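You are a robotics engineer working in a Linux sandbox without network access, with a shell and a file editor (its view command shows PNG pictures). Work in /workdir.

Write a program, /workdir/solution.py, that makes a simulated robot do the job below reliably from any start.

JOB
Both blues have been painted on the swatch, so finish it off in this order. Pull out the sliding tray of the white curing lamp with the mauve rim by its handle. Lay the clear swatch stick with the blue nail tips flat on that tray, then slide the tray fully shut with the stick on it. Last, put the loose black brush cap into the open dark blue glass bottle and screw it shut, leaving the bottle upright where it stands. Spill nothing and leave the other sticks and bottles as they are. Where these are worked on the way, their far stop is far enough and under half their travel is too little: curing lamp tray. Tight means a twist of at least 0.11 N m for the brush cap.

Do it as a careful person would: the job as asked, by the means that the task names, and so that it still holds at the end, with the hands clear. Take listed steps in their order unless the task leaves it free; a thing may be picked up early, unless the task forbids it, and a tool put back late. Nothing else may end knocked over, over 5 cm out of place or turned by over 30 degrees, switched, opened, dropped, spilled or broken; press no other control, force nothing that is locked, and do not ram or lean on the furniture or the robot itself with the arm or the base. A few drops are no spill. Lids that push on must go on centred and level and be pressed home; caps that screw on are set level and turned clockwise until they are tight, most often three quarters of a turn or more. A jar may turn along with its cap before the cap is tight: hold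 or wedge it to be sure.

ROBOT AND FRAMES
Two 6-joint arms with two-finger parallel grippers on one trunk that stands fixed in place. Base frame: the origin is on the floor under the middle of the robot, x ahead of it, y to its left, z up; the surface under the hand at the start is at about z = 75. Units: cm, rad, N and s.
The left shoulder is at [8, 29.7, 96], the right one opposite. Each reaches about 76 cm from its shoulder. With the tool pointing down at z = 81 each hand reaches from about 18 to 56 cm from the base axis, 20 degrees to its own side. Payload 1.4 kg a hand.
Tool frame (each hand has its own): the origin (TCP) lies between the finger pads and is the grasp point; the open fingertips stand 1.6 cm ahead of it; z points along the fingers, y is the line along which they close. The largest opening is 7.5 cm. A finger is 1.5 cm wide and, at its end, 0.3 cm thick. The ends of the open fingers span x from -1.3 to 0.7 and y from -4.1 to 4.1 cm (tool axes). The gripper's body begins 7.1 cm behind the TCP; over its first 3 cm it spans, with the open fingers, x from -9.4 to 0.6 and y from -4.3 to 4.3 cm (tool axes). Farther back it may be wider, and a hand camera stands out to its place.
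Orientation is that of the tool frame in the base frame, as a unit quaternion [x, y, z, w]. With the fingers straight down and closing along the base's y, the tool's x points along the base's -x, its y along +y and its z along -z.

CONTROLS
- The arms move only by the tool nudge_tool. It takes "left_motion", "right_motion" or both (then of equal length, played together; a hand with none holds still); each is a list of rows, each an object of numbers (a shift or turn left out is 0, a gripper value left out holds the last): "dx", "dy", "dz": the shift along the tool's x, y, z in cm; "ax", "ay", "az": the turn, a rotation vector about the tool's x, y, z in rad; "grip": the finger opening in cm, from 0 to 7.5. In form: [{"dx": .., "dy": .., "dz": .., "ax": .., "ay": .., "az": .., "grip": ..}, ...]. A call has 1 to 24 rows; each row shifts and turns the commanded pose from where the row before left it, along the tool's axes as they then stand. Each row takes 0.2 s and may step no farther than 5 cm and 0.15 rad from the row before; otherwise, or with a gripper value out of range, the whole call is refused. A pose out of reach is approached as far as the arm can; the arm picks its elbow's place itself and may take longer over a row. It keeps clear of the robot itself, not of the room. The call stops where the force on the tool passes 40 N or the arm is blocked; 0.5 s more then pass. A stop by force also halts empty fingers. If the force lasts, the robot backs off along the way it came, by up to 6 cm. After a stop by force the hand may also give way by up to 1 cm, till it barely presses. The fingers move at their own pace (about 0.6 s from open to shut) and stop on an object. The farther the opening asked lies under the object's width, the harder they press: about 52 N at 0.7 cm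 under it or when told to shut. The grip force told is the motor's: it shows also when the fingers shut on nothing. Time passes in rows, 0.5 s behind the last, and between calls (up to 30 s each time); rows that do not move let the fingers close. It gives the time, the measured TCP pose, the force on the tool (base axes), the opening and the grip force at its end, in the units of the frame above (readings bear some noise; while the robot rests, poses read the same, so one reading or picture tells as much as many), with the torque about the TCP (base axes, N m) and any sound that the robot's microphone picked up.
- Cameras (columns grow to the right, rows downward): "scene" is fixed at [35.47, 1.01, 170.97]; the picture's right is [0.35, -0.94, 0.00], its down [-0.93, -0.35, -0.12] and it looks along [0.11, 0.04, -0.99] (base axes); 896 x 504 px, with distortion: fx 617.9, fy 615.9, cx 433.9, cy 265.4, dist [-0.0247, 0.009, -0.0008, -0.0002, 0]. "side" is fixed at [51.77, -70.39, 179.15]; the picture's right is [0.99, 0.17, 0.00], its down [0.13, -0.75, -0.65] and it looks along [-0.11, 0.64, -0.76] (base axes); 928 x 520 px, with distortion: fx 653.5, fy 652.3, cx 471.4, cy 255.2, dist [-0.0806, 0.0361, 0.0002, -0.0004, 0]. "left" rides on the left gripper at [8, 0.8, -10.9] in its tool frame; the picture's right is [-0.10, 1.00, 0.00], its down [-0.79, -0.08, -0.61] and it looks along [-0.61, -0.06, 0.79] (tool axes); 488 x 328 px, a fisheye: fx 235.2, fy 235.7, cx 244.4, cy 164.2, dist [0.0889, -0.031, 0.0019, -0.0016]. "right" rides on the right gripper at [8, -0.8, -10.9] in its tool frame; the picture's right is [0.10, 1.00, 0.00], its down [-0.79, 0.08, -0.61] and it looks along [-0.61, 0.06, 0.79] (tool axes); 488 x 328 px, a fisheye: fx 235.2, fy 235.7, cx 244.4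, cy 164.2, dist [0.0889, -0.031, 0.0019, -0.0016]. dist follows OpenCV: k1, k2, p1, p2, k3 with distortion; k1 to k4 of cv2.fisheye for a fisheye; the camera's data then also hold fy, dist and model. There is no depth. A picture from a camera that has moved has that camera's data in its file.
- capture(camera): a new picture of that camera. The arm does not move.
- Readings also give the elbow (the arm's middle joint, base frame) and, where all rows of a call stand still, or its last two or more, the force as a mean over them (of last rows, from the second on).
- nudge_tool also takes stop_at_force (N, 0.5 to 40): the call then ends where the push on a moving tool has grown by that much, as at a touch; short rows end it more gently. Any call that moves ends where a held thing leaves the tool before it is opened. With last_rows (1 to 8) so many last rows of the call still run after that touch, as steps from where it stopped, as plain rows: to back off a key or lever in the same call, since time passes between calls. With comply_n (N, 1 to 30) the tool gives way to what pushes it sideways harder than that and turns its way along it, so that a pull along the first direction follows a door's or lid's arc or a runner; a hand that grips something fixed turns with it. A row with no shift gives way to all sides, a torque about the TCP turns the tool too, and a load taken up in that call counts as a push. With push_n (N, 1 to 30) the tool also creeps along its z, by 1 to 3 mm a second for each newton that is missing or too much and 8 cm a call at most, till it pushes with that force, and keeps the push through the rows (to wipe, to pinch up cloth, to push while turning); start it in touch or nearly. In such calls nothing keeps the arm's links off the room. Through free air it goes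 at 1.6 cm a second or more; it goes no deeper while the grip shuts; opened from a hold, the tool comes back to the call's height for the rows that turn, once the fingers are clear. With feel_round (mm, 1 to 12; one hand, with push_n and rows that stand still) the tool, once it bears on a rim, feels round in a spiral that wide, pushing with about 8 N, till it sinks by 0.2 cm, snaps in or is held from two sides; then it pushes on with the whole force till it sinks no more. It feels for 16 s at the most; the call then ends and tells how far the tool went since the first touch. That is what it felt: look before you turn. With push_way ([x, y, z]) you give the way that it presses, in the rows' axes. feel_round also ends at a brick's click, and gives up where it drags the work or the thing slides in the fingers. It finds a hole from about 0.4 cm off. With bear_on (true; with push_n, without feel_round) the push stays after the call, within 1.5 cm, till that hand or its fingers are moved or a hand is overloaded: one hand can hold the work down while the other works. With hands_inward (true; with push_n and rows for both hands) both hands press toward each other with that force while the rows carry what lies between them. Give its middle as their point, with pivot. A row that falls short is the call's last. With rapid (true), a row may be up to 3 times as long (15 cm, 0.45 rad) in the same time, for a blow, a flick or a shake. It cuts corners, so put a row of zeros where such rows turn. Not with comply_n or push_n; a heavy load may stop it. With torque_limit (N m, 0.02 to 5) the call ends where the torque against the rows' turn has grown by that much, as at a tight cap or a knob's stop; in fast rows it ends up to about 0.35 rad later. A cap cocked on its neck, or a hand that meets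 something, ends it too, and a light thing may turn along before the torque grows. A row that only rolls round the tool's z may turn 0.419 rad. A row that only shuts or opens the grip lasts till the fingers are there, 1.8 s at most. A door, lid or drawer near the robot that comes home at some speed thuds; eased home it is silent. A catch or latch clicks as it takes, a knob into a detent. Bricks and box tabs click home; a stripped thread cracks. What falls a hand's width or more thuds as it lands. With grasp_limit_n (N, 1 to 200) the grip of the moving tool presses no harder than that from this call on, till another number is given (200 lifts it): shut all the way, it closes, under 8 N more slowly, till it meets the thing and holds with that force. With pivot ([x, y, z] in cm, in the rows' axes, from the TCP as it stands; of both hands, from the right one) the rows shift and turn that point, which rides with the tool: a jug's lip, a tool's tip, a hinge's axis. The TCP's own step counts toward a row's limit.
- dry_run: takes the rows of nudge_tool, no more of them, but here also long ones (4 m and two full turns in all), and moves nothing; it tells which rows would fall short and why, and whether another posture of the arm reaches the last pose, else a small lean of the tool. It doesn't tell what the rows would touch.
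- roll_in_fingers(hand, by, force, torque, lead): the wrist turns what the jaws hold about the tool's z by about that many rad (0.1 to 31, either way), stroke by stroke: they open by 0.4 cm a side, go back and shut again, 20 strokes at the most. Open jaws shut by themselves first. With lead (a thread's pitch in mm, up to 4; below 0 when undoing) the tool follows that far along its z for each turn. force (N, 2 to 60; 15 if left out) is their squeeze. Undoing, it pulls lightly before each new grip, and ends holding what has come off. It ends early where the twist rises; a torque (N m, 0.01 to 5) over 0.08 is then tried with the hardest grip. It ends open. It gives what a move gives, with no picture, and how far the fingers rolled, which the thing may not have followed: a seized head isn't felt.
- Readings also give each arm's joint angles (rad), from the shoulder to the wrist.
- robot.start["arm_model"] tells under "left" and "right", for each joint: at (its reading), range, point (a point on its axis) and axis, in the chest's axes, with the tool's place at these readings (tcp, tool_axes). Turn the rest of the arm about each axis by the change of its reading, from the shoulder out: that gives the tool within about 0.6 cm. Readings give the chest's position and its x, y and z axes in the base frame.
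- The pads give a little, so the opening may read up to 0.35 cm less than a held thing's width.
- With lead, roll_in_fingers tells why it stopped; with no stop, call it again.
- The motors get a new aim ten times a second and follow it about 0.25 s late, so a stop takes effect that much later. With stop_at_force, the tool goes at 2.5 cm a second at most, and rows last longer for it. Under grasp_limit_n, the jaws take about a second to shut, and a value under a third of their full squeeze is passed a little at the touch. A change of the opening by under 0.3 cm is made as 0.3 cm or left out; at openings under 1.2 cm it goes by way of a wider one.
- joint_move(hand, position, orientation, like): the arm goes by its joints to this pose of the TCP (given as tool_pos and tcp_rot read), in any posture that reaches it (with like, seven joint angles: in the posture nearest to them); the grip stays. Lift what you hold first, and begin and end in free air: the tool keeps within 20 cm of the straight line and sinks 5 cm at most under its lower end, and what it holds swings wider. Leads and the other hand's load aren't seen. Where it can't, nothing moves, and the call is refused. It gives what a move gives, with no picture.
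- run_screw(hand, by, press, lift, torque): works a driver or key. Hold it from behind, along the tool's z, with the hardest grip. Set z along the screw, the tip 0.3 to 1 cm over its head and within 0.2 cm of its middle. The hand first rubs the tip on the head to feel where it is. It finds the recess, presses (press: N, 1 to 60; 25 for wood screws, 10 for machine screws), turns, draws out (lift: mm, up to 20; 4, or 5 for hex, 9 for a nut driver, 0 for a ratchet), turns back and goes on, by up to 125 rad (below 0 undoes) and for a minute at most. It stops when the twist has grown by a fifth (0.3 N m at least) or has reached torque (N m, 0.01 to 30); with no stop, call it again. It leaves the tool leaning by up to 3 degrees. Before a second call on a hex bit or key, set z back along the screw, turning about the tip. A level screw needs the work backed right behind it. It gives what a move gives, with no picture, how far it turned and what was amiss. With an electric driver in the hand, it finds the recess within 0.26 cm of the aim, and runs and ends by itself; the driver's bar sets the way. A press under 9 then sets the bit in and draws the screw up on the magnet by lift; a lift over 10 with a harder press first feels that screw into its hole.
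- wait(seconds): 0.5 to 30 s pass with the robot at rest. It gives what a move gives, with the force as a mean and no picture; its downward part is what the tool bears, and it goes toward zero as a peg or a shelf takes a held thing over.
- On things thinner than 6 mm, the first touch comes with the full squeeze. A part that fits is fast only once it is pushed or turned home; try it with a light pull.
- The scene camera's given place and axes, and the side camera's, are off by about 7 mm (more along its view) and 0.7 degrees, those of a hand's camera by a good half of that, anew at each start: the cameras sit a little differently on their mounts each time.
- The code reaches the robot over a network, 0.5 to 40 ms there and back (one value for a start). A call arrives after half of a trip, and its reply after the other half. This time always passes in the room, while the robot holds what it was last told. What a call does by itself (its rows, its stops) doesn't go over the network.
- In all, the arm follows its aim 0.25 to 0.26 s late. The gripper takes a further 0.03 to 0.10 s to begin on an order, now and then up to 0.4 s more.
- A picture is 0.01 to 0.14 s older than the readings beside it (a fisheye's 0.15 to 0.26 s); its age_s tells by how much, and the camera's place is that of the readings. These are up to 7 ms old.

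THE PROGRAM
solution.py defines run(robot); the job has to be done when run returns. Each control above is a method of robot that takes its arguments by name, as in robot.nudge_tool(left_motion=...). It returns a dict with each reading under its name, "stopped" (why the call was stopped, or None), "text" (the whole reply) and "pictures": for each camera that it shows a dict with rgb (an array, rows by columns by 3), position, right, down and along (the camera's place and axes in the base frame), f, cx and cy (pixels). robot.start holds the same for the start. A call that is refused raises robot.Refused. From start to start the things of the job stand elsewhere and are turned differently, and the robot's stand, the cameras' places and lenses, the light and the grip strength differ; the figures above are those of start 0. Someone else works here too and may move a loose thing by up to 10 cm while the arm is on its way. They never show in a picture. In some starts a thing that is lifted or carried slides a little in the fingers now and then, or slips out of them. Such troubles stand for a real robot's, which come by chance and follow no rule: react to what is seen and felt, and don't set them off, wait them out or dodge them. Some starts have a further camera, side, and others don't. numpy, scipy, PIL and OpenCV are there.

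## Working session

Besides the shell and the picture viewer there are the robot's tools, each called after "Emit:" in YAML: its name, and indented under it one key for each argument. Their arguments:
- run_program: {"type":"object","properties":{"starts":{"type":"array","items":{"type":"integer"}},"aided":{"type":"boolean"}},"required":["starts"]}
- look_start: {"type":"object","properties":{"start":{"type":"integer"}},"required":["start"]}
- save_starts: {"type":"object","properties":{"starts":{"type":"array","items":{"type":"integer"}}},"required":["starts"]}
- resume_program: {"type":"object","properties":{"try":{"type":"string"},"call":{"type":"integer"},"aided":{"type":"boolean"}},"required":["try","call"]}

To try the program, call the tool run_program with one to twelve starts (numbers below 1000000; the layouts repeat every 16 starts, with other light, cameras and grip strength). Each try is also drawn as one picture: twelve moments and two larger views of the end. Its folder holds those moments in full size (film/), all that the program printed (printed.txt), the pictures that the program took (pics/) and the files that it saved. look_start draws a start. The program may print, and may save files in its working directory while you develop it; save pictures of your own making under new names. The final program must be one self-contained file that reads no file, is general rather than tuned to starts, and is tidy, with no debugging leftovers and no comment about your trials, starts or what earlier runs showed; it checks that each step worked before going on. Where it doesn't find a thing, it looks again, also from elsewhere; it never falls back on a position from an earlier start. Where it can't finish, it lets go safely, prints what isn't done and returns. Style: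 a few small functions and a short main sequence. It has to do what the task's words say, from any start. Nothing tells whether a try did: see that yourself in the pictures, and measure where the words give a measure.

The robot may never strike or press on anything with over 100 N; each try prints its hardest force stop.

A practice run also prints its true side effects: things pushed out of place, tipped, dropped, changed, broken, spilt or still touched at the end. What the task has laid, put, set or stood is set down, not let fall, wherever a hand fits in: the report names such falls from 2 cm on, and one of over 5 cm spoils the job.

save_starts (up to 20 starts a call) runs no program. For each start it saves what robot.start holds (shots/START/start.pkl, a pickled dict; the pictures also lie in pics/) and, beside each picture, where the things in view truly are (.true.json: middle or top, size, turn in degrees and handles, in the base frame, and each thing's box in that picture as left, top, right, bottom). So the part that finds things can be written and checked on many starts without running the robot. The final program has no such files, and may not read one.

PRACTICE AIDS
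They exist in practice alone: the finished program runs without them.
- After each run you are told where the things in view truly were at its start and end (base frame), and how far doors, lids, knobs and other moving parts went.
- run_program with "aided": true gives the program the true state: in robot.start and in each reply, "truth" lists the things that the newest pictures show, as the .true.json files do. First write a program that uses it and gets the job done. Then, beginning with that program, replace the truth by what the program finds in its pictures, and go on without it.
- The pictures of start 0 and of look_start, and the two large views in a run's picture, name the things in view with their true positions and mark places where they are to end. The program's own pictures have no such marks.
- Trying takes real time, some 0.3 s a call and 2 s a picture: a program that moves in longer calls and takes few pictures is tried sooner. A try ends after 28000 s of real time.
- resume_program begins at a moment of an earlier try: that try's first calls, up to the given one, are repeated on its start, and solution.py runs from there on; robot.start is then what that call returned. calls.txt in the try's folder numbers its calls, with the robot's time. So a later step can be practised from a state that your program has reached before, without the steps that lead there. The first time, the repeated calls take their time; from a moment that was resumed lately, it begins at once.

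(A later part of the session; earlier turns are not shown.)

```bash
cd /workdir && cat dev/core.py
```

```text
"""Cure a swatch stick in the lamp's tray, then screw the brush cap onto its bottle."""
from collections import namedtuple
from contextlib import contextmanager
from itertools import islice, product

import cv2
import numpy as np
from scipy.optimize import least_squares
from scipy.spatial.transform import Rotation

TABLE = 75.0
ABOVE_ALL = 86.5        # nothing on the table stands this high
UP = np.array([0.0, 0.0, 1.0])
TIP = np.array([0.4, 0.0, 1.6])     # the fingers' end, in the tool frame


class Failed(Exception):
    """A step can't be finished."""


# ---------------------------------------------------------------- geometry

def turn(vector):
    return Rotation.from_rotvec(vector).as_matrix()


def turn_of(matrix):
    return Rotation.from_matrix(matrix).as_rotvec()


def frame(place, axes=np.eye(3)):
    pose = np.eye(4)
    pose[:3, :3], pose[:3, 3] = axes, place
    return pose


def apply(pose, points):
    return np.asarray(points, float) @ pose[:3, :3].T + pose[:3, 3]


def shifted(pose, shift):
    return frame(pose[:3, 3] + shift, pose[:3, :3])


def heading(yaw):
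    return np.array([np.cos(np.radians(yaw)), np.sin(np.radians(yaw)), 0.0])


def tool_pose(place, yaw=0.0, pitch=0.0, point=(0, 0, 0)):
    """The tool with its `point` at `place`, the fingers leaning from straight down toward `yaw` by `pitch` degrees."""
    axes = turn([0, 0, np.radians(yaw)]) @ turn([0, -np.radians(pitch), 0]) @ np.diag([-1.0, 1.0, -1.0])
    return frame(np.asarray(place, float) - axes @ point, axes)


def hull(opening):
    """Points all over a hand and its camera, in the tool frame."""
    end, root = opening / 2 + 0.3, opening / 2 + 2.5
    edges = [((0.4, end, 1.6), (0.3, root, -5)), ((-0.7, end, 1.6), (-8.7, root, -5)), ((0.3, root, -5), (0.6, 4.3, -10)),
             ((-9.4, 4.3, -7), (-9.4, 4.3, -12)), ((0.6, 1, -12), (12, 2.5, -9.5)), ((12, 2.5, -9.5), (12, 2.5, -14))]
    return np.vstack([np.linspace(*edge, 12) * [1, side, 1] for edge in edges for side in (-1, 0, 1)])


def raised(pose):
    """A pose of the tool, lifted until the hand clears everything on the table."""
    return shifted(pose, UP * max(0.0, ABOVE_ALL - apply(pose, hull(7.5))[:, 2].min()))


def gap(a, b):
    """The shift and the turn, in base axes, that lead from pose a to pose b."""
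    return b[:3, 3] - a[:3, 3], turn_of(b[:3, :3] @ a[:3, :3].T)


def route(poses, step=2.5):
    return [pose for a, b in zip(poses, poses[1:]) for pose in line(a, b, step)]


def line(a, b, step=2.5):
    shift, spin = gap(a, b)
    count = int(max(np.linalg.norm(shift) / step, np.linalg.norm(spin) / 0.12)) + 1
    return [frame(a[:3, 3] + shift * t, turn(spin * t) @ a[:3, :3]) for t in np.arange(1, count + 1) / count]


# ---------------------------------------------------------------- cameras

class Picture:
    """A picture with its lens. `pose` is the best known place of the camera."""

    def __init__(self, data):
        self.rgb = data["rgb"]
        self.pose = self.told = frame(data["position"], np.array([data["right"], data["down"], data["along"]]).T)
        self.focal = np.array([data["f"], data.get("fy", data["f"])])
        self.middle = np.array([data["cx"], data["cy"]])
        self.fisheye = data.get("model") == "fisheye"
        self.dist = np.array(data.get("dist", [0.0] * 5), float)
        self.clear = np.ones(self.rgb.shape[:2], np.float32)

    def bend(self, angle):
        return angle * np.polyval([*self.dist[3::-1], 1.0], angle ** 2)

    def project(self, points):
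        x, y, z = np.moveaxis((np.asarray(points) - self.pose[:3, 3]) @ self.pose[:3, :3], -1, 0)
        if self.fisheye:
            radius = np.hypot(x, y) + 1e-9
            scale = self.bend(np.minimum(np.arctan2(radius, z), 1.4)) / radius
            return np.stack([x * scale, y * scale], -1) * self.focal + self.middle
        k1, k2, p1, p2, k3 = self.dist
        x, y = (np.clip(v / np.maximum(z, 1e-3), -1.2, 1.2) for v in (x, y))
        square = x * x + y * y
        scale = 1 + square * (k1 + square * (k2 + square * k3)) + 2 * (p1 * y + p2 * x)
        return np.stack([x * scale + p2 * square, y * scale + p1 * square], -1) * self.focal + self.middle

    def rays(self, pixels):
        """Where pixels of a hand camera look, in the camera's axes."""
        flat = (pixels - self.middle) / self.focal
        radius = np.linalg.norm(flat, axis=-1, keepdims=True) + 1e-9
        angles = np.linspace(0, 1.4, 500)
        angle = np.interp(radius, self.bend(angles), angles)
        return np.concatenate([flat / radius * np.sin(angle), np.cos(angle)], -1)

    def hit(self, rays, height):
        ways = rays @ self.pose[:3, :3].T
        return self.pose[:3, 3] + ways * (height - self.pose[2, 3]) / np.minimum(ways[..., 2:], -0.02)

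    def sample(self, image, points):
        """The values of an image of this camera at a 2-d array of points in the room; 0 outside it."""
        return cv2.remap(image, self.project(points).astype(np.float32), None, cv2.INTER_LINEAR)


# ---------------------------------------------------------------- arms

class Arm:
    """One arm. Its poses are true poses: the readings, corrected by what the calibration found."""

    JOINTS = [0, 1, 3, 4, 5, 6]
    FRICTION = np.radians([0.2, 0.8, 0.48, 0.35, 0.38, 0.3])    # how far each joint trails its command
    PLAY = np.radians([0.12, 0.09, 0.08, 0, 0, 0.04])           # how far each link trails its motor
    STIFFNESS = np.array([80, 80, 80, 10, 10, 10]) * 100.0      # N cm for each rad that a joint's command leads
    SAG = np.array([0, 1.4, 0.0, 9.5, 3.0, 0]) * 1e-4           # rad for each cm of the hand's lever
    MOST_LEAD = 7.9                                             # cm; a command that leads the tool by more blocks the arm
    RUN_UP = np.radians([1.5, -3, -2, 3, 1.5, 1.5])             # from a pose to one a little above it
    SPREAD = np.r_[0.005, 0.009, 0.006, [0.06] * 3, 0.2, 0.35, 0.12, 0.35, 0.35, 0.6, [0.006] * 3]    # of the errors in assume()

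    def __init__(self, robot, side):
        self.robot, self.side, self.reply, self.pair = robot, side, robot.start, [self]
        model = robot.start["arm_model"][side]
        chest = frame(robot.start["chest position"], np.array(robot.start["chest axes"]).T)
        self.zero, limits, points, axes = (np.array(model[key])[self.JOINTS] for key in ("at", "range", "point", "axis"))
        self.low, self.high = limits[:, 0] + [0.06, 0.06, 0.37, 0.06, 0.06, 0.06], limits[:, 1] - 0.06
        self.points, self.axes = apply(chest, points), axes @ chest[:3, :3].T
        self.axes /= np.linalg.norm(self.axes, axis=1, keepdims=True)
        self.tool = chest @ frame(model["tcp"], turn(turn_of(np.array(model["tool_axes"]).T)))
        picture = Picture(robot.start["pictures"][side])
        self.mount, self.clear = np.linalg.inv(self.told_pose()) @ picture.told, picture.clear
        self.assume(np.zeros(15))
        self.way = np.zeros(6)          # the way that each joint last went, from -1 to 1
        self.reset()

    def reset(self):
        """Note that the command is the measured pose."""
        self.aim = self.command = self.angles()
        self.force = self.lead = 0.0    # how hard the tool is to bear down, and the joints' lead that does it

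    def assume(self, errors):
        """Take on joint offsets, the tool's miss in the first posture, and the camera's shift and turn on its mount."""
        self.offsets, miss, shift, spin = np.split(errors, [6, 9, 12])
        self.shift = miss + self.tool[:3, 3] - self.chain(self.zero + self.slack(self.zero))[0][:3, 3]
        self.camera = self.mount @ frame(shift, turn(spin))

    def read(self, name):
        return np.array(self.reply[f"{self.side}_{name}"], float)

    def angles(self):
        """The joint angles, refined by the tool's pose, which is told more finely."""
        angles = self.read("joint angles")[self.JOINTS]
        for _ in range(2):
            angles = angles + self.step(angles, self.told_pose(), 30)[0]
        return angles

    def told_pose(self):
        return frame(self.read("tool_pos"), Rotation.from_quat(self.read("tcp_rot")).as_matrix())

    def chain(self, angles):
        """The tool's pose by the arm's model, and a point on each joint's axis with that axis."""
        pose, points, axes = np.eye(4), np.zeros((6, 3)), np.zeros((6, 3))
        for i, spin in enumerate(turn(self.axes * (angles - self.zero)[:, None])):
            points[i], axes[i] = apply(pose, self.points[i]), pose[:3, :3] @ self.axes[i]
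            pose = pose @ frame(self.points[i] - spin @ self.points[i], spin)
        return pose @ self.tool, points, axes

    def slack(self, angles):
        pose, points, axes = self.chain(angles)
        lever = apply(pose, [-4, 0, -10]) - points
        return self.offsets + self.SAG * (lever[:, 0] * axes[:, 1] - lever[:, 1] * axes[:, 0])

    def true_pose(self, angles, way=0.0):
        return shifted(self.chain(angles + self.slack(angles) - self.PLAY * way)[0], self.shift)

    def pose(self):
        return self.true_pose(self.angles(), self.way)

    def step(self, angles, pose, damping):
        """A change of the model's joint angles toward a pose, and how far that pose is."""
        now, points, axes = self.chain(angles)
        weight = np.array([1, 1, 1, 20, 20, 20.0])
        miss = np.concatenate(gap(now, pose)) * weight
        slope = np.hstack([np.cross(axes, now[:3, 3] - points), axes]) * weight
        return np.linalg.solve(slope @ slope.T + damping * np.eye(6), slope @ miss), np.linalg.norm(miss)

    def solve(self, pose, near):
        """The joint angles next to `near` that give a pose, or None."""
        angles = np.array(near)
        for _ in range(25):
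            step, miss = self.step(angles + self.slack(angles), shifted(pose, -self.shift), 0.3)
            if miss < 0.01:
                return angles
            moved = np.clip(angles + step / max(1.0, np.abs(step).max() / 0.6), self.low, self.high)
            if np.abs(moved - angles).max() < 2e-5:
                break
            angles = moved
        return None

    def posture(self, pose):
        """The joint angles that give a pose with the elbow up, or None."""
        toward = pose[:3, 3] - 22 * pose[:3, 2] - self.points[0]
        swing = np.arctan2(toward[1], toward[0])
        roll = (np.arctan2(pose[1, 1], pose[0, 1]) - np.pi / 2 - swing + np.pi) % (2 * np.pi) - np.pi
        return self.solve(pose, [swing * self.axes[0, 2], 0.7, 1.4, 0.8, 1.57, np.clip(roll * self.axes[5, 2], -1.9, 1.9)])

    def trace(self, poses, near):
        """The joint angles along a path, or None where the arm can't follow it."""
        path = []
        for pose in poses:
            angles = self.solve(pose, near)
            if angles is None or np.abs(angles - near).max() > 0.5:
                return None
            path.append(near := angles)
        return path

    def reaches(self, poses):
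        """Whether the arm can go through poses with room to spare in every joint."""
        start = self.posture(poses[0])
        path = None if start is None else self.trace(route(poses), start)
        return bool(path) and np.all((path > self.low + 0.08) & (path < self.high - 0.08)) and np.min(path, axis=0)[2] > 0.65

    def rows(self, commands):
        rows, last = [], self.chain(self.command)[0]
        for command in commands:
            for pose in line(last, self.chain(command)[0], 4.5):
                step = np.linalg.inv(last) @ pose
                rows.append(dict(zip(("dx", "dy", "dz", "ax", "ay", "az"), np.r_[step[:3, 3], turn_of(step[:3, :3])].tolist())))
                last = pose
        return rows

    def nudge(self, rows, **options):
        """Play rows. True if they were neither stopped nor cut short."""
        for first in range(0, len(rows), 24):
            reply = self.robot.nudge_tool(**{f"{self.side}_motion": rows[first:first + 24]}, **options)
            short = "out of reach" in reply["text"]
            for arm in self.pair:
                arm.reply = reply
                if reply["stopped"] or short and arm is self:
                    arm.reset()
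            if reply["stopped"] or short:
                note('short' * short, reply['text'].split('out of reach')[-1][:120] * short)
                return False
        return True

    def bearing(self, angles):
        """The lead of each joint that has the tool push straight down with its force, or as hard as the arm can."""
        pose, points, axes = self.chain(angles + self.slack(angles))
        slope = np.cross(axes, pose[:3, 3] - points)
        lead = -slope[:, 2] / self.STIFFNESS
        return lead * min(self.force, self.MOST_LEAD / np.linalg.norm(lead @ slope))

    def follow(self, path):
        """Move through joint angles, each command leading by its joint's friction. True if nothing stopped it."""
        commands, command = [], self.command
        for angles in path:
            way, lead = np.clip(self.way + (angles - self.aim) / 0.003, -1, 1), self.bearing(angles)
            command = command + angles - self.aim + self.FRICTION * (way - self.way) + lead - self.lead
            commands.append(command)
            self.aim, self.way, self.lead = angles, way, lead
        rows, self.command = self.rows(commands), command
        return self.nudge(rows)

    def move(self, pose, step=2.5):
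        """Go straight to a pose. True if nothing stopped it."""
        path = self.trace(line(self.true_pose(self.aim), pose, step), self.aim)
        if path is None:
            raise Failed(f"the {self.side} arm can't reach there")
        return self.follow(path)

    def swing(self, angles):
        """Go to joint angles, all joints together."""
        count = int(np.abs(angles - self.aim).max() / 0.07) + 1
        return self.follow(list(np.linspace(self.aim, angles, count + 1)[1:]))

    def above(self, pose):
        """A pose, raised over everything on the table and drawn in as far as the arm's reach asks."""
        inward = (self.points[0] - pose[:3, 3]) * [1, 1, 0]
        for share in (0, 0.04, 0.08, 0.12):
            if self.posture(high := shifted(raised(pose), share * inward)) is not None:
                return high
        raise Failed(f"the {self.side} arm can't reach there")

    def rise(self):
        """Lift the hand over everything on the table: straight up if it can, else by the shoulder."""
        pose = self.true_pose(self.aim)
        if raised(pose)[2, 3] > pose[2, 3] + 0.1:
            try:
                self.move(self.above(pose))
            except Failed:
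                self.swing(np.clip(self.aim - [0, 0.25, 0, 0, 0, 0], self.low, self.high))

    def travel(self, pose):
        """Go to a pose in free air, over everything on the table."""
        angles = self.posture(self.above(pose))
        self.rise()
        if not (self.swing(angles) and self.move(pose)):
            raise Failed(f"the {self.side} arm met something on its way")

    def park(self):
        self.travel(tool_pose([28, 42 * np.sign(self.points[0, 1]), 100]))

    def settle(self, pose):
        """Come down to a pose again and again, with all joints moving, making up each miss until the tool stands there."""
        angles = self.solve(pose, self.aim)
        if angles is None:
            raise Failed(f"the {self.side} arm can't reach there")
        for _ in range(8):
            self.follow(angles + np.outer([1, 1, 1, 0.67, 0.33, 0, 0, 0], self.RUN_UP))
            miss = gap(self.pose(), pose)[0]
            note('   settle', miss * 10)
            if np.linalg.norm(miss * [1, 1, 0.3]) < 0.07:
                break
            self.aim = self.aim + 0.8 * (self.angles() - self.aim)
        self.aim = angles

    def lower(self, depth):
        """Go straight down in short strokes until something holds the tool back. Gives how far it got."""
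        start, top = self.true_pose(self.aim), self.pose()[2, 3]
        for down in np.arange(0.5, depth, 0.5):
            self.move(shifted(start, -down * UP), 0.25)
            note('   lower', down, gap(start, self.pose())[0], self.read('force'))
            if self.pose()[2, 3] > top - down + 0.45:
                break
        return top - self.pose()[2, 3]

    def glide(self, pose, step=0.5, lag=0.9, load=None):
        """Go to a pose in short steps, making up each step's miss in the next. False if the tool is held back by `lag`.

        With `load`, the tool rests on something, and its height gives way until the upward force reads so much.
        """
        for stop in line(self.true_pose(self.aim), pose, step):
            self.aim = self.aim + 0.7 * (self.angles() - self.aim)
            if load is not None:
                spare = self.MOST_LEAD - step - np.linalg.norm(gap(self.told_pose(), self.chain(self.command)[0])[0])
                stop[2, 3] = self.true_pose(self.aim)[2, 3] - np.clip(min(0.12 * (load - self.read("force")[2]), spare), -0.7, 0.7)
            moved = self.move(stop)
            note('   glide', gap(self.true_pose(self.aim), self.pose())[0] * 10, self.read('force'))
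            if not moved or np.linalg.norm(gap(self.pose(), stop)[0]) > lag:
                return False
        return True

    def bear(self, force):
        """Bear down with `force` from now on. False if the tool sinks, with nothing under it."""
        top = self.pose()[2, 3]
        while self.force != force:
            self.force = np.clip(force, self.force - 2.3, self.force + 2.3)
            moved = self.follow([self.aim])
            note('   bear', gap(self.true_pose(self.aim), self.pose())[0], np.degrees(gap(self.true_pose(self.aim), self.pose())[1]), self.read('force'), self.read('wrist_torque'), gap(self.chain(self.command)[0], self.told_pose())[0])
            if not moved or self.pose()[2, 3] < top - 2.5:
                return False
        return True

    def relax(self):
        """Take back all push."""
        rows = self.rows(np.linspace(self.command, self.angles(), 5)[1:])
        self.reset()
        self.way = np.zeros(6)
        self.nudge(rows)

    def back_off(self, opening, length):
        """Let go of something that stays where it is, and draw the fingers back along themselves."""
        self.relax()
        self.grip(opening)
        self.move(self.true_pose(self.aim) @ frame([0, 0, -length]))

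    def grip(self, opening, force=200):
        """Move the fingers, pressing no harder than `force`, and give them time to get there. Gives their opening."""
        self.nudge([{"grip": opening}], grasp_limit_n=force)
        if self.read("grasp_force") < 5 and (force < 200 or abs(self.read("opening") - opening) > 0.2):
            note('slow fingers', opening, self.read("opening"))
            self.nudge([{"dz": 0}] * 5)
        return float(self.read("opening"))

    def look(self):
        self.reply = self.robot.wait(seconds=0.7)
        picture = Picture(self.robot.capture(camera=self.side)["pictures"][self.side])
        picture.arm, picture.angles, picture.way = self, self.angles(), self.way
        picture.pose, picture.clear = self.pose() @ self.camera, self.clear
        return picture
```

```bash
cd /workdir && cat dev/calib.py dev/see.py dev/bench.py
```

```text
# ---------------------------------------------------------------- calibration

SURVEY = {"right": [(34, -10, 89, -25, -30), (50, -5, 93, 15, 22), (39, -16, 93, 90, 10),
                    (35, -7, 91, 22, 32), (35, -21, 89, -80, 10), (36, -4, 90, -72, -40)],
          "left": [(34, 14, 92, 90, -42), (38, 10, 90, 35, 34), (55, 14, 93, -14, 20),
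                   (33, -5, 90, 14, 0), (36, 14, 93, -65, 35), (34, 15, 90, -60, -15)]}
FINGERTIP = np.array([0.4, 0.2, 1.6])      # the corner that a hand camera sees, its y counted from the pad


def texture(rgb, blur):
    lab = cv2.cvtColor(np.float32(rgb) / 255, cv2.COLOR_RGB2Lab)
    return cv2.GaussianBlur(lab, (0, 0), blur) - cv2.GaussianBlur(lab, (0, 0), 4 * blur)


def peak(scores):
    """The best place in a map of match scores, from its middle, with a matrix that weighs a miss. None if there is none."""
    _, best, _, (u, v) = cv2.minMaxLoc(scores)
    if best < 0.6 or min(u, v) == 0 or max(u, v) == len(scores) - 1:
        return None
    near = scores[v - 1:v + 2, u - 1:u + 2].astype(float)
    mixed = (near[0, 2] + near[2, 0] - near[0, 0] - near[2, 2]) / 4
    curve = np.array([[2 * best - near[1, 0] - near[1, 2], mixed], [mixed, 2 * best - near[0, 1] - near[2, 1]]])
    sharp, ways = np.linalg.eigh(curve)
    if sharp[0] <= 1e-6:
        return None
    offset = np.linalg.solve(curve, [near[1, 2] - near[1, 0], near[2, 1] - near[0, 1]]) / 2
    sharp[sharp < 0.15 * sharp[1]] = 0
    return np.array([u, v]) - len(scores) // 2 + np.clip(offset, -1, 1), (ways * np.sqrt(sharp / (1.03 - best))).T


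def tie_points(picture, other, half, search, blur):
    """Patches of the table top that a hand's picture shares with another picture."""
    height, width = picture.clear.shape
    pixels = np.dstack(np.meshgrid(np.arange(width), np.arange(height))).astype(float)
    table = picture.hit(picture.rays(pixels), TABLE)
    usable = (other.sample(other.clear, table) * picture.clear > 0.99) & (table[..., 0] > 20)
    usable &= np.linalg.norm(table - picture.pose[:3, 3], axis=-1) < 55
    expected, reach = texture(other.sample(other.rgb, table), blur), half + search
    seen = cv2.copyMakeBorder(texture(picture.rgb, blur), *[reach] * 4, cv2.BORDER_CONSTANT)
    ties = []
    for v in range(half, height - half, half + 2):
        for u in range(half, width - half, half + 2):
            patch = np.s_[v - half:v + half + 1, u - half:u + half + 1]
            if usable[patch].all() and expected[patch].std() > 0.25:
                found = peak(cv2.matchTemplate(seen[v:v + 2 * reach + 1, u:u + 2 * reach + 1], expected[patch], cv2.TM_CCOEFF_NORMED))
                if found:
                    ties.append((table[v, u], pixels[v, u] + found[0], found[1] * 2 * blur))
    if len(ties) < 8:
        return None
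    points, found, weights = map(np.array, zip(*ties))
    return picture, other, (points - other.pose[:3, 3]) @ other.pose[:3, :3], found, weights


def find_fingers(arm, pictures):
    """Mask the open fingers in a hand's pictures; give their tips in the tool frame and in the pictures."""
    light = np.percentile([picture.rgb.mean(2) for picture in pictures], 60, axis=0).astype(np.float32)
    tips = FINGERTIP * [[1, -1, 1], [1, 1, 1]] + np.outer([-0.5, 0.5], [0, arm.read("opening"), 0])
    pixels = []
    for u, v in pictures[0].project(apply(pictures[0].pose @ np.linalg.inv(arm.camera), tips)).astype(int):
        window = cv2.resize(light[v - 25:v + 25, u - 25:u + 25], None, fx=4, fy=4, interpolation=cv2.INTER_CUBIC)
        limit = (np.median(window[:40]) + np.percentile(window, 4)) / 2
        _, parts, stats, _ = cv2.connectedComponentsWithStats(np.uint8(window < limit))
        rows, columns = np.nonzero(parts == 1 + stats[1:, 4].argmax())
        pixels.append(np.array([columns[rows < rows.min() + 8].mean(), rows.min()]) / 4 + [u - 25.4, v - 25.4])
    arm.clear[:] = cv2.erode(np.float32(light > 0.55 * np.median(light[:120])), np.ones((7, 7)))
    return tips, np.array(pixels)


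def calibrate(arms, scene, shots):
    """Find the arms' joint offsets and all cameras' places from how their pictures fit together on the table top.

    Gives the share of the hands' pictures that agree with the result.
    """
    own = [[shot for shot in shots if shot.arm is arm] for arm in arms]
    fingers = [find_fingers(arm, pictures) for arm, pictures in zip(arms, own)]
    pairs = [(shot, scene) for shot in shots] + [pair for pictures in own for pair in zip(pictures, pictures[-1:] + pictures)]
    pairs += list(zip(*own))
    spread = np.r_[Arm.SPREAD, Arm.SPREAD, 0.7, 0.7, 1.2, [0.012] * 3]

    def misses(errors, ties):
        *own_errors, mount = np.split(errors * spread, [15, 30])
        for arm, values in zip(arms, own_errors):
            arm.assume(values)
        scene.pose = scene.told @ frame(mount[:3], turn(mount[3:]))
        for shot in shots:
            shot.pose = shot.arm.true_pose(shot.angles, shot.way) @ shot.arm.camera
        return [np.einsum("nij,nj->ni", weights, picture.project(other.hit(rays, TABLE)) - found)
                for picture, other, rays, found, weights in ties]

    def cost(errors, ties, scale):
        miss = np.vstack(misses(errors, ties))
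        size = np.linalg.norm(miss, axis=1, keepdims=True) / scale + 1e-9
        tips = [pictures[0].project(apply(pictures[0].pose @ np.linalg.inv(arm.camera), points)) - pixels
                for arm, pictures, (points, pixels) in zip(arms, own, fingers)]
        return np.r_[(0.3 * miss * np.sqrt(np.log1p(size ** 2)) / size).ravel(), 2 * np.ravel(tips), errors]

    errors = np.zeros(36)
    for half, search, blur, scales in ((20, 32, 2.0, (20, 6)), (14, 12, 1.5, (3,)), (10, 4, 1.2, (1,))):
        ties = [tie for pair in pairs if (tie := tie_points(*pair, half, search, blur))]
        if not ties:
            return 0.0
        for scale in scales:
            errors = least_squares(cost, errors, args=(ties, scale), max_nfev=12, ftol=1e-4).x
    note('calib', errors[:15], errors[15:30], errors[30:])
    agreeing = [(np.linalg.norm(miss, axis=1) < 1.5).sum() for miss in misses(errors, ties)]
    return np.mean([sum(count for count, tie in zip(agreeing, ties) if shot in tie[:2]) > 40 for shot in shots])


# ---------------------------------------------------------------- finding things

def rod(a, b, radius):
    """The corners of a cylinder from a to b."""
    across = np.linalg.svd([np.subtract(b, a)])[2][1:]
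    angles = np.linspace(0, 2 * np.pi, 24, endpoint=False)
    ring = radius * np.c_[np.cos(angles), np.sin(angles)] @ across
    return np.vstack([ring + a, ring + b])


def slab(xs, ys, zs):
    return np.array([[x, y, z] for x in xs for y in ys for z in zs], float)


# Each shape lists convex parts with their colours. Its frame stands on the ground under it, with x along its yaw.
HANDLE_SHAPE = [("mauve", rod((0, -2.95, 1.5), (0, 2.95, 1.5), 0.35)), ("mauve", slab((2.05, 2.5), (-7.7, 7.7), (1.0, 1.8))),
                *[("mauve", rod((0, y, 1.5), (2.1, y, 1.5), 0.35)) for y in (-2.95, 2.95)]]
RIM_SHAPE = [*[("mauve", slab((2.95, 3.15), (8.5 * side, 10.05 * side), (0.75, 7.2))) for side in (-1, 1)],
             ("mauve", np.vstack([slab((2.95, 3.15), (-y, y), (z,)) for y, z in ((9.9, 6.95), (9.0, 8.4), (7.0, 9.2))]))]
STICK_SHAPE = [("navy", slab((-2.3, -0.14), (-0.5, 0.5), (0.3, 0.4))), ("cyan", slab((1.06, 3.22), (-0.5, 0.5), (0.3, 0.4)))]
CAP_SHAPE = [("black", rod((-1.85, 0, 0.95), (1.85, 0, 0.95), 0.92)), ("navy", rod((1.85, 0, 0.95), (4.15, 0, 0.95), 0.22)),
             ("black", rod((4.15, 0, 0.95), (5.1, 0, 0.95), 0.17)), ("navy", rod((-1.87, 0, 0.95), (-1.85, 0, 0.95), 0.76))]
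BOTTLE_SHAPE = [("polish", rod((0, 0, 2.4), (0, 0, 2.7), 1.35))]
GLINT = {"black": 0.4, "polish": 1.2}       # half the width of the highlights that hide a colour


def ramp(values, low, high):
    return np.clip((values - low) / (high - low), 0, 1)


def colours(picture):
    """How surely each pixel has each colour, judged against the grey of the table top."""
    table = np.dstack([*np.meshgrid(np.arange(24, 56, 0.5), np.arange(-25, 35, 0.5)), np.full((120, 64), TABLE)])
    seen = picture.sample(picture.rgb, table)[picture.sample(picture.clear, table) > 0.99]
    grey = np.median(seen if len(seen) > 50 else picture.rgb.reshape(-1, 3), axis=0)
    red, green, blue = np.moveaxis(np.log((cv2.GaussianBlur(np.float32(picture.rgb), (0, 0), 0.6) + 6) / np.float32(grey + 6)), -1, 0)
    bluish, greenish = ramp(blue - red, 0.2, 0.6), ramp((green - red) / np.maximum(blue - red, 0.1), 0.35, 0.55)
    dark = ramp(-(red + green) / 2, 0.45, 0.9)
    return {"navy": bluish * (1 - greenish), "cyan": bluish * greenish, "polish": bluish * (1 - greenish),
            "black": dark * (1 - bluish),
            "mauve": ramp((red + blue) / 2 - green, 0.04, 0.12) * ramp(abs(blue - red), 0.3, 0.2) * (1 - dark)}


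def stand(place):
    """The frame of a place, which is x, y, the ground's z, and the yaw in degrees."""
    return frame(place[:3], turn([0, 0, np.radians(place[3])]))


def disc(radius):
    return cv2.getStructuringElement(cv2.MORPH_ELLIPSE, (int(radius) * 2 + 1,) * 2)


def outlines(shape, place, eye, level):
    """The parts of a shape at a place as an eye sees them on a level plane, from that place, the farthest first."""
    parts = [(colour, apply(stand(place), corners) - eye) for colour, corners in shape]
    for colour, ways in sorted(parts, key=lambda part: -np.linalg.norm(part[1].mean(0))):
        yield colour, (eye + ways * (level - eye[2]) / np.minimum(ways[:, 2:], -1))[:, :2] - place[:2]


def match(picture, shape, place, reach, spins, pixel):
    """Where a shape fits a picture best within `reach` of a place, and how well, from 0 to 1."""
    eye, level = picture.pose[:3, 3], place[2] + np.mean([corners[:, 2].mean() for _, corners in shape])
    half = int(min(max(np.hypot(*points.T).max() for _, points in outlines(shape, place, eye, level)) + 1.5, 20) / pixel)
    steps = np.arange(-half - int(reach / pixel), half + int(reach / pixel) + 1) * pixel
    plane = np.dstack([*np.meshgrid(place[0] + steps, place[1] + steps), np.full((len(steps),) * 2, level)])
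    steep = np.linalg.norm(plane - eye, axis=-1)[half:-half, half:-half] < 1.7 * (eye[2] - level)
    seen = {colour: cv2.morphologyEx(picture.sample(picture.colours[colour] * picture.clear, plane), cv2.MORPH_CLOSE,
                                     disc(GLINT.get(colour, 0) / pixel)) for colour in dict(shape)}
    best = -1, place
    for spin in spins:
        drawn, scores = {colour: np.zeros((2 * half + 1,) * 2, np.float32) for colour in seen}, np.float32(steep)
        for colour, points in outlines(shape, place + [0, 0, 0, spin], eye, level):
            for name, mask in drawn.items():
                cv2.fillConvexPoly(mask, cv2.convexHull(np.int32((points / pixel + half) * 16)), int(name == colour), shift=4)
        for colour, mask in drawn.items():
            shared, around = (cv2.matchTemplate(seen[colour], area, cv2.TM_CCORR) for area in (mask, cv2.dilate(mask, disc(1 / pixel))))
            scores *= np.maximum(2 * shared / (around + mask.sum() + 1), 0) ** (1 / len(seen))
        _, score, _, (u, v) = cv2.minMaxLoc(cv2.GaussianBlur(scores, (0, 0), 1))
        if score > best[0]:
            best = score, place + [steps[half + u], steps[half + v], 0, spin]
    return best


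def locate(picture, shape, place, reach, swing=180):
    """Look for a shape within `reach` cm and `swing` degrees of a place. Gives the fit, from 0 to 1, and the place."""
    if not hasattr(picture, "colours"):
        picture.colours = colours(picture)
    place = np.array(place, float)
    for most, widest, step, pixel in ((99, 180, 10, 0.25), (3, 10, 5, 0.2), (0.8, 6, 2, 0.08), (0.25, 1.5, 0.5, 0.04)):
        turns = min(swing, widest) // step
        score, place = match(picture, shape, place, min(reach, most), np.arange(-turns, turns + 1) * step, pixel)
        if score < 0.3:
            break
    return score, place


def brush_offset(picture, neck):
    """How a picture from the side shows the upright brush against the bottle whose neck is at about `neck`.

    Gives the line of sight, the tip's offset from the neck across it and upward, and the stem's lean. None if either is hidden.
    """
    sight = neck - picture.pose[:3, 3]
    sight /= np.hypot(*sight[:2])
    pixel, squash = 0.03, 2.5 / np.hypot(*(neck - picture.pose[:3, 3])[:2]) - sight[2]
    across, up = np.meshgrid(np.arange(-4, 4, pixel), np.arange(-5.5, 6.5, pixel))
    rgb = picture.sample(np.float32(picture.rgb), neck + across[..., None] * np.cross(UP, sight) + up[..., None] * UP)
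    red, green, blue = np.moveaxis(rgb / np.median(rgb, axis=(0, 1)) + 0.05, -1, 0)
    v, u = np.mgrid[-90:91, -60:61] * pixel

    def fit(image, depth, allowed, part=1):
        """The best allowed place of a figure, given by how deep each point lies in it."""
        edge = (np.tanh(depth / 0.11) - np.tanh(depth / 0.3)) * part
        _, score, _, spot = cv2.minMaxLoc(cv2.filter2D(image, -1, (edge - edge.mean()) / abs(edge).sum()) * allowed)
        return score, across[spot[::-1]], up[spot[::-1]]

    polish = fit(blue - red, 1.3 - np.hypot(u, v / squash), up < -1)
    glass = fit(np.log(green / red), 0.6 - abs(u), np.hypot(across - polish[1], 3 * (up - polish[2] - 2.55)) < 0.3, abs(v) < 0.45)
    dark = blue - red - 2 * np.minimum(green, 1)
    stem, lean = max((fit(dark, np.minimum(0.2 - abs(u - lean * v), v), up > polish[2] + 2), lean) for lean in np.arange(-0.4, 0.41, 0.01))
    along = (abs(across - stem[1] - lean * (up - stem[2])) < 0.02) & (up > polish[2] + 2.4)
    tip = fit(dark, v, along & (abs(up - stem[2] - 0.3) < 1.2), (abs(u) < 0.15) & (abs(v) < 0.8))
    tint = np.log(blue / red)[along & (abs(up - tip[2] - 1.7) < 0.5)]
    note('brush', polish, glass, (tint.mean(),), lean)
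    if polish[0] < 0.04 or not tint.size or tint.mean() < 0.2:
        return None
    return sight, tip[1] - glass[1] - 0.05, tip[2] - polish[2] - 2.96, lean


# ---------------------------------------------------------------- the bench

Thing = namedtuple("Thing", "name shape swing least ends width grips flips slides", defaults=[None, None, None, (0, 180), False])
LAMP = Thing("lamp", HANDLE_SHAPE + RIM_SHAPE, 30, 0.72)
BOTTLE = Thing("bottle", BOTTLE_SHAPE, 0, 0.7)
STICK = Thing("swatch stick", STICK_SHAPE, 180, 0.6, (-6.3, 6.3), 1.2, (0, 3.1, -4))
CAP = Thing("brush cap", CAP_SHAPE, 180, 0.68, (-1.85, 5.1), 1.85, (0, -0.8, 0.8, -1.4))
PULL, BED = 12.4, 1.2       # the tray's travel, and the height of its bed over the table


def spot(thing, pictures):
    """Where on the table some pictures show a thing best. None if they don't show it."""
    best = thing.least, None
    for picture, x, y in product(pictures, (33, 60), (-18, 14)):
        if best[0] < 0.85:
            best = max(best, locate(picture, thing.shape, [x, y, TABLE, 0], 17, thing.swing), key=lambda fit: fit[0])
    note('find', thing.name, best)
    return best[1]


class Bench:
    """The two arms, the fixed camera, and the places of the lamp and the bottle, which the hands keep clear of."""

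    def __init__(self, robot):
        self.robot = robot
        self.arms = self.right, self.left = Arm(robot, "right"), Arm(robot, "left")
        self.right.pair = self.left.pair = self.arms
        self.scene = self.lamp = self.home = self.bottle = None
        self.pulled, self.loaded = 0.0, False

    def park(self):
        for arm in self.arms:
            arm.park()

    def overview(self):
        self.park()
        picture = Picture(self.robot.capture(camera="scene")["pictures"]["scene"])
        picture.pose = self.scene.pose if self.scene else picture.told
        return picture

    def tour(self):
        pictures = []
        for arm in self.arms:
            for *place, yaw, pitch in SURVEY[arm.side]:
                if (angles := arm.posture(tool_pose(place, yaw, pitch))) is not None and arm.swing(angles):
                    pictures.append(arm.look())
            arm.park()
        return pictures

    def survey(self):
        self.scene, pictures = self.overview(), self.tour()
        if calibrate(self.arms, self.scene, pictures) < 0.5:
            raise Failed("the cameras' pictures don't fit together")
        self.lamp, self.bottle = (self.find(thing, [self.scene, *pictures]) for thing in (LAMP, BOTTLE))
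        self.home = self.lamp.copy()

    def find(self, thing, pictures=()):
        """Where a thing is: from the pictures at hand, else from the fixed camera, else from a tour of the hands."""
        for look in (lambda: pictures, lambda: [self.overview()], self.tour):
            if (place := spot(thing, look())) is not None:
                return place
        raise Failed(f"the {thing.name} can't be found")

    def lying(self, thing):
        """Where a loose thing lies, on the table or on the tray."""
        place = self.find(thing)
        return place + [0, 0, BED * self.over_tray(place), 0]

    def over_tray(self, points, margin=0.0):
        """Whether points are within the outline of the tray and its handle."""
        x, y, _ = self.from_lamp(points[..., :3])
        return (x + self.pulled + margin > np.where(abs(y) < 3.3 + margin, -0.3, 2.0)) & (abs(y) < 7.7 + margin)

    def by_lamp(self, x, y, z, yaw=0):
        """A place given in the lamp's frame, whose origin lies on the table under the shut tray's handle."""
        return np.r_[apply(stand(self.lamp), [x, y, z]), self.lamp[3] + yaw]

    def from_lamp(self, points):
        """The x, y and z of points in the lamp's frame."""
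        return apply(np.linalg.inv(stand(self.lamp)), points).T

    def dragged(self):
        """How far the lamp has come along with its tray."""
        return np.clip(self.from_lamp(self.home[:3])[0], 0, 5)

    def clear(self, points):
        """Whether points keep off the robot's base, the lamp and its tray, the things beside it, and the bottle."""
        x, y, z = self.from_lamp(points)
        side, off = abs(y), np.hypot(*(points[:, :2] - self.bottle[:2]).T)
        base = (points[:, 0] < 18.7) & (z > 6) & (z < 17)
        lamp = (x > np.where(side < 11.5, 2.6, -1)) & (z < 10) & ((side > 7.5) | (z > 6))
        tray = self.over_tray(points, 0.6) & (z < BED - 0.1)
        mat = (x > -8) & (y < -28) & (z < 2.6)
        return not np.any(base | lamp | tray | mat | (z < -0.1) | (off < 2.15) & (z < 4.2) | (off < 1.3) & (z < 5.8))

    def free(self, arm, poses, points):
        """Whether an arm can take points that ride on its tool through poses."""
        return all(self.clear(apply(pose, points)) for pose in poses[:1] + route(poses, 1.5)) and arm.reaches(poses)
```

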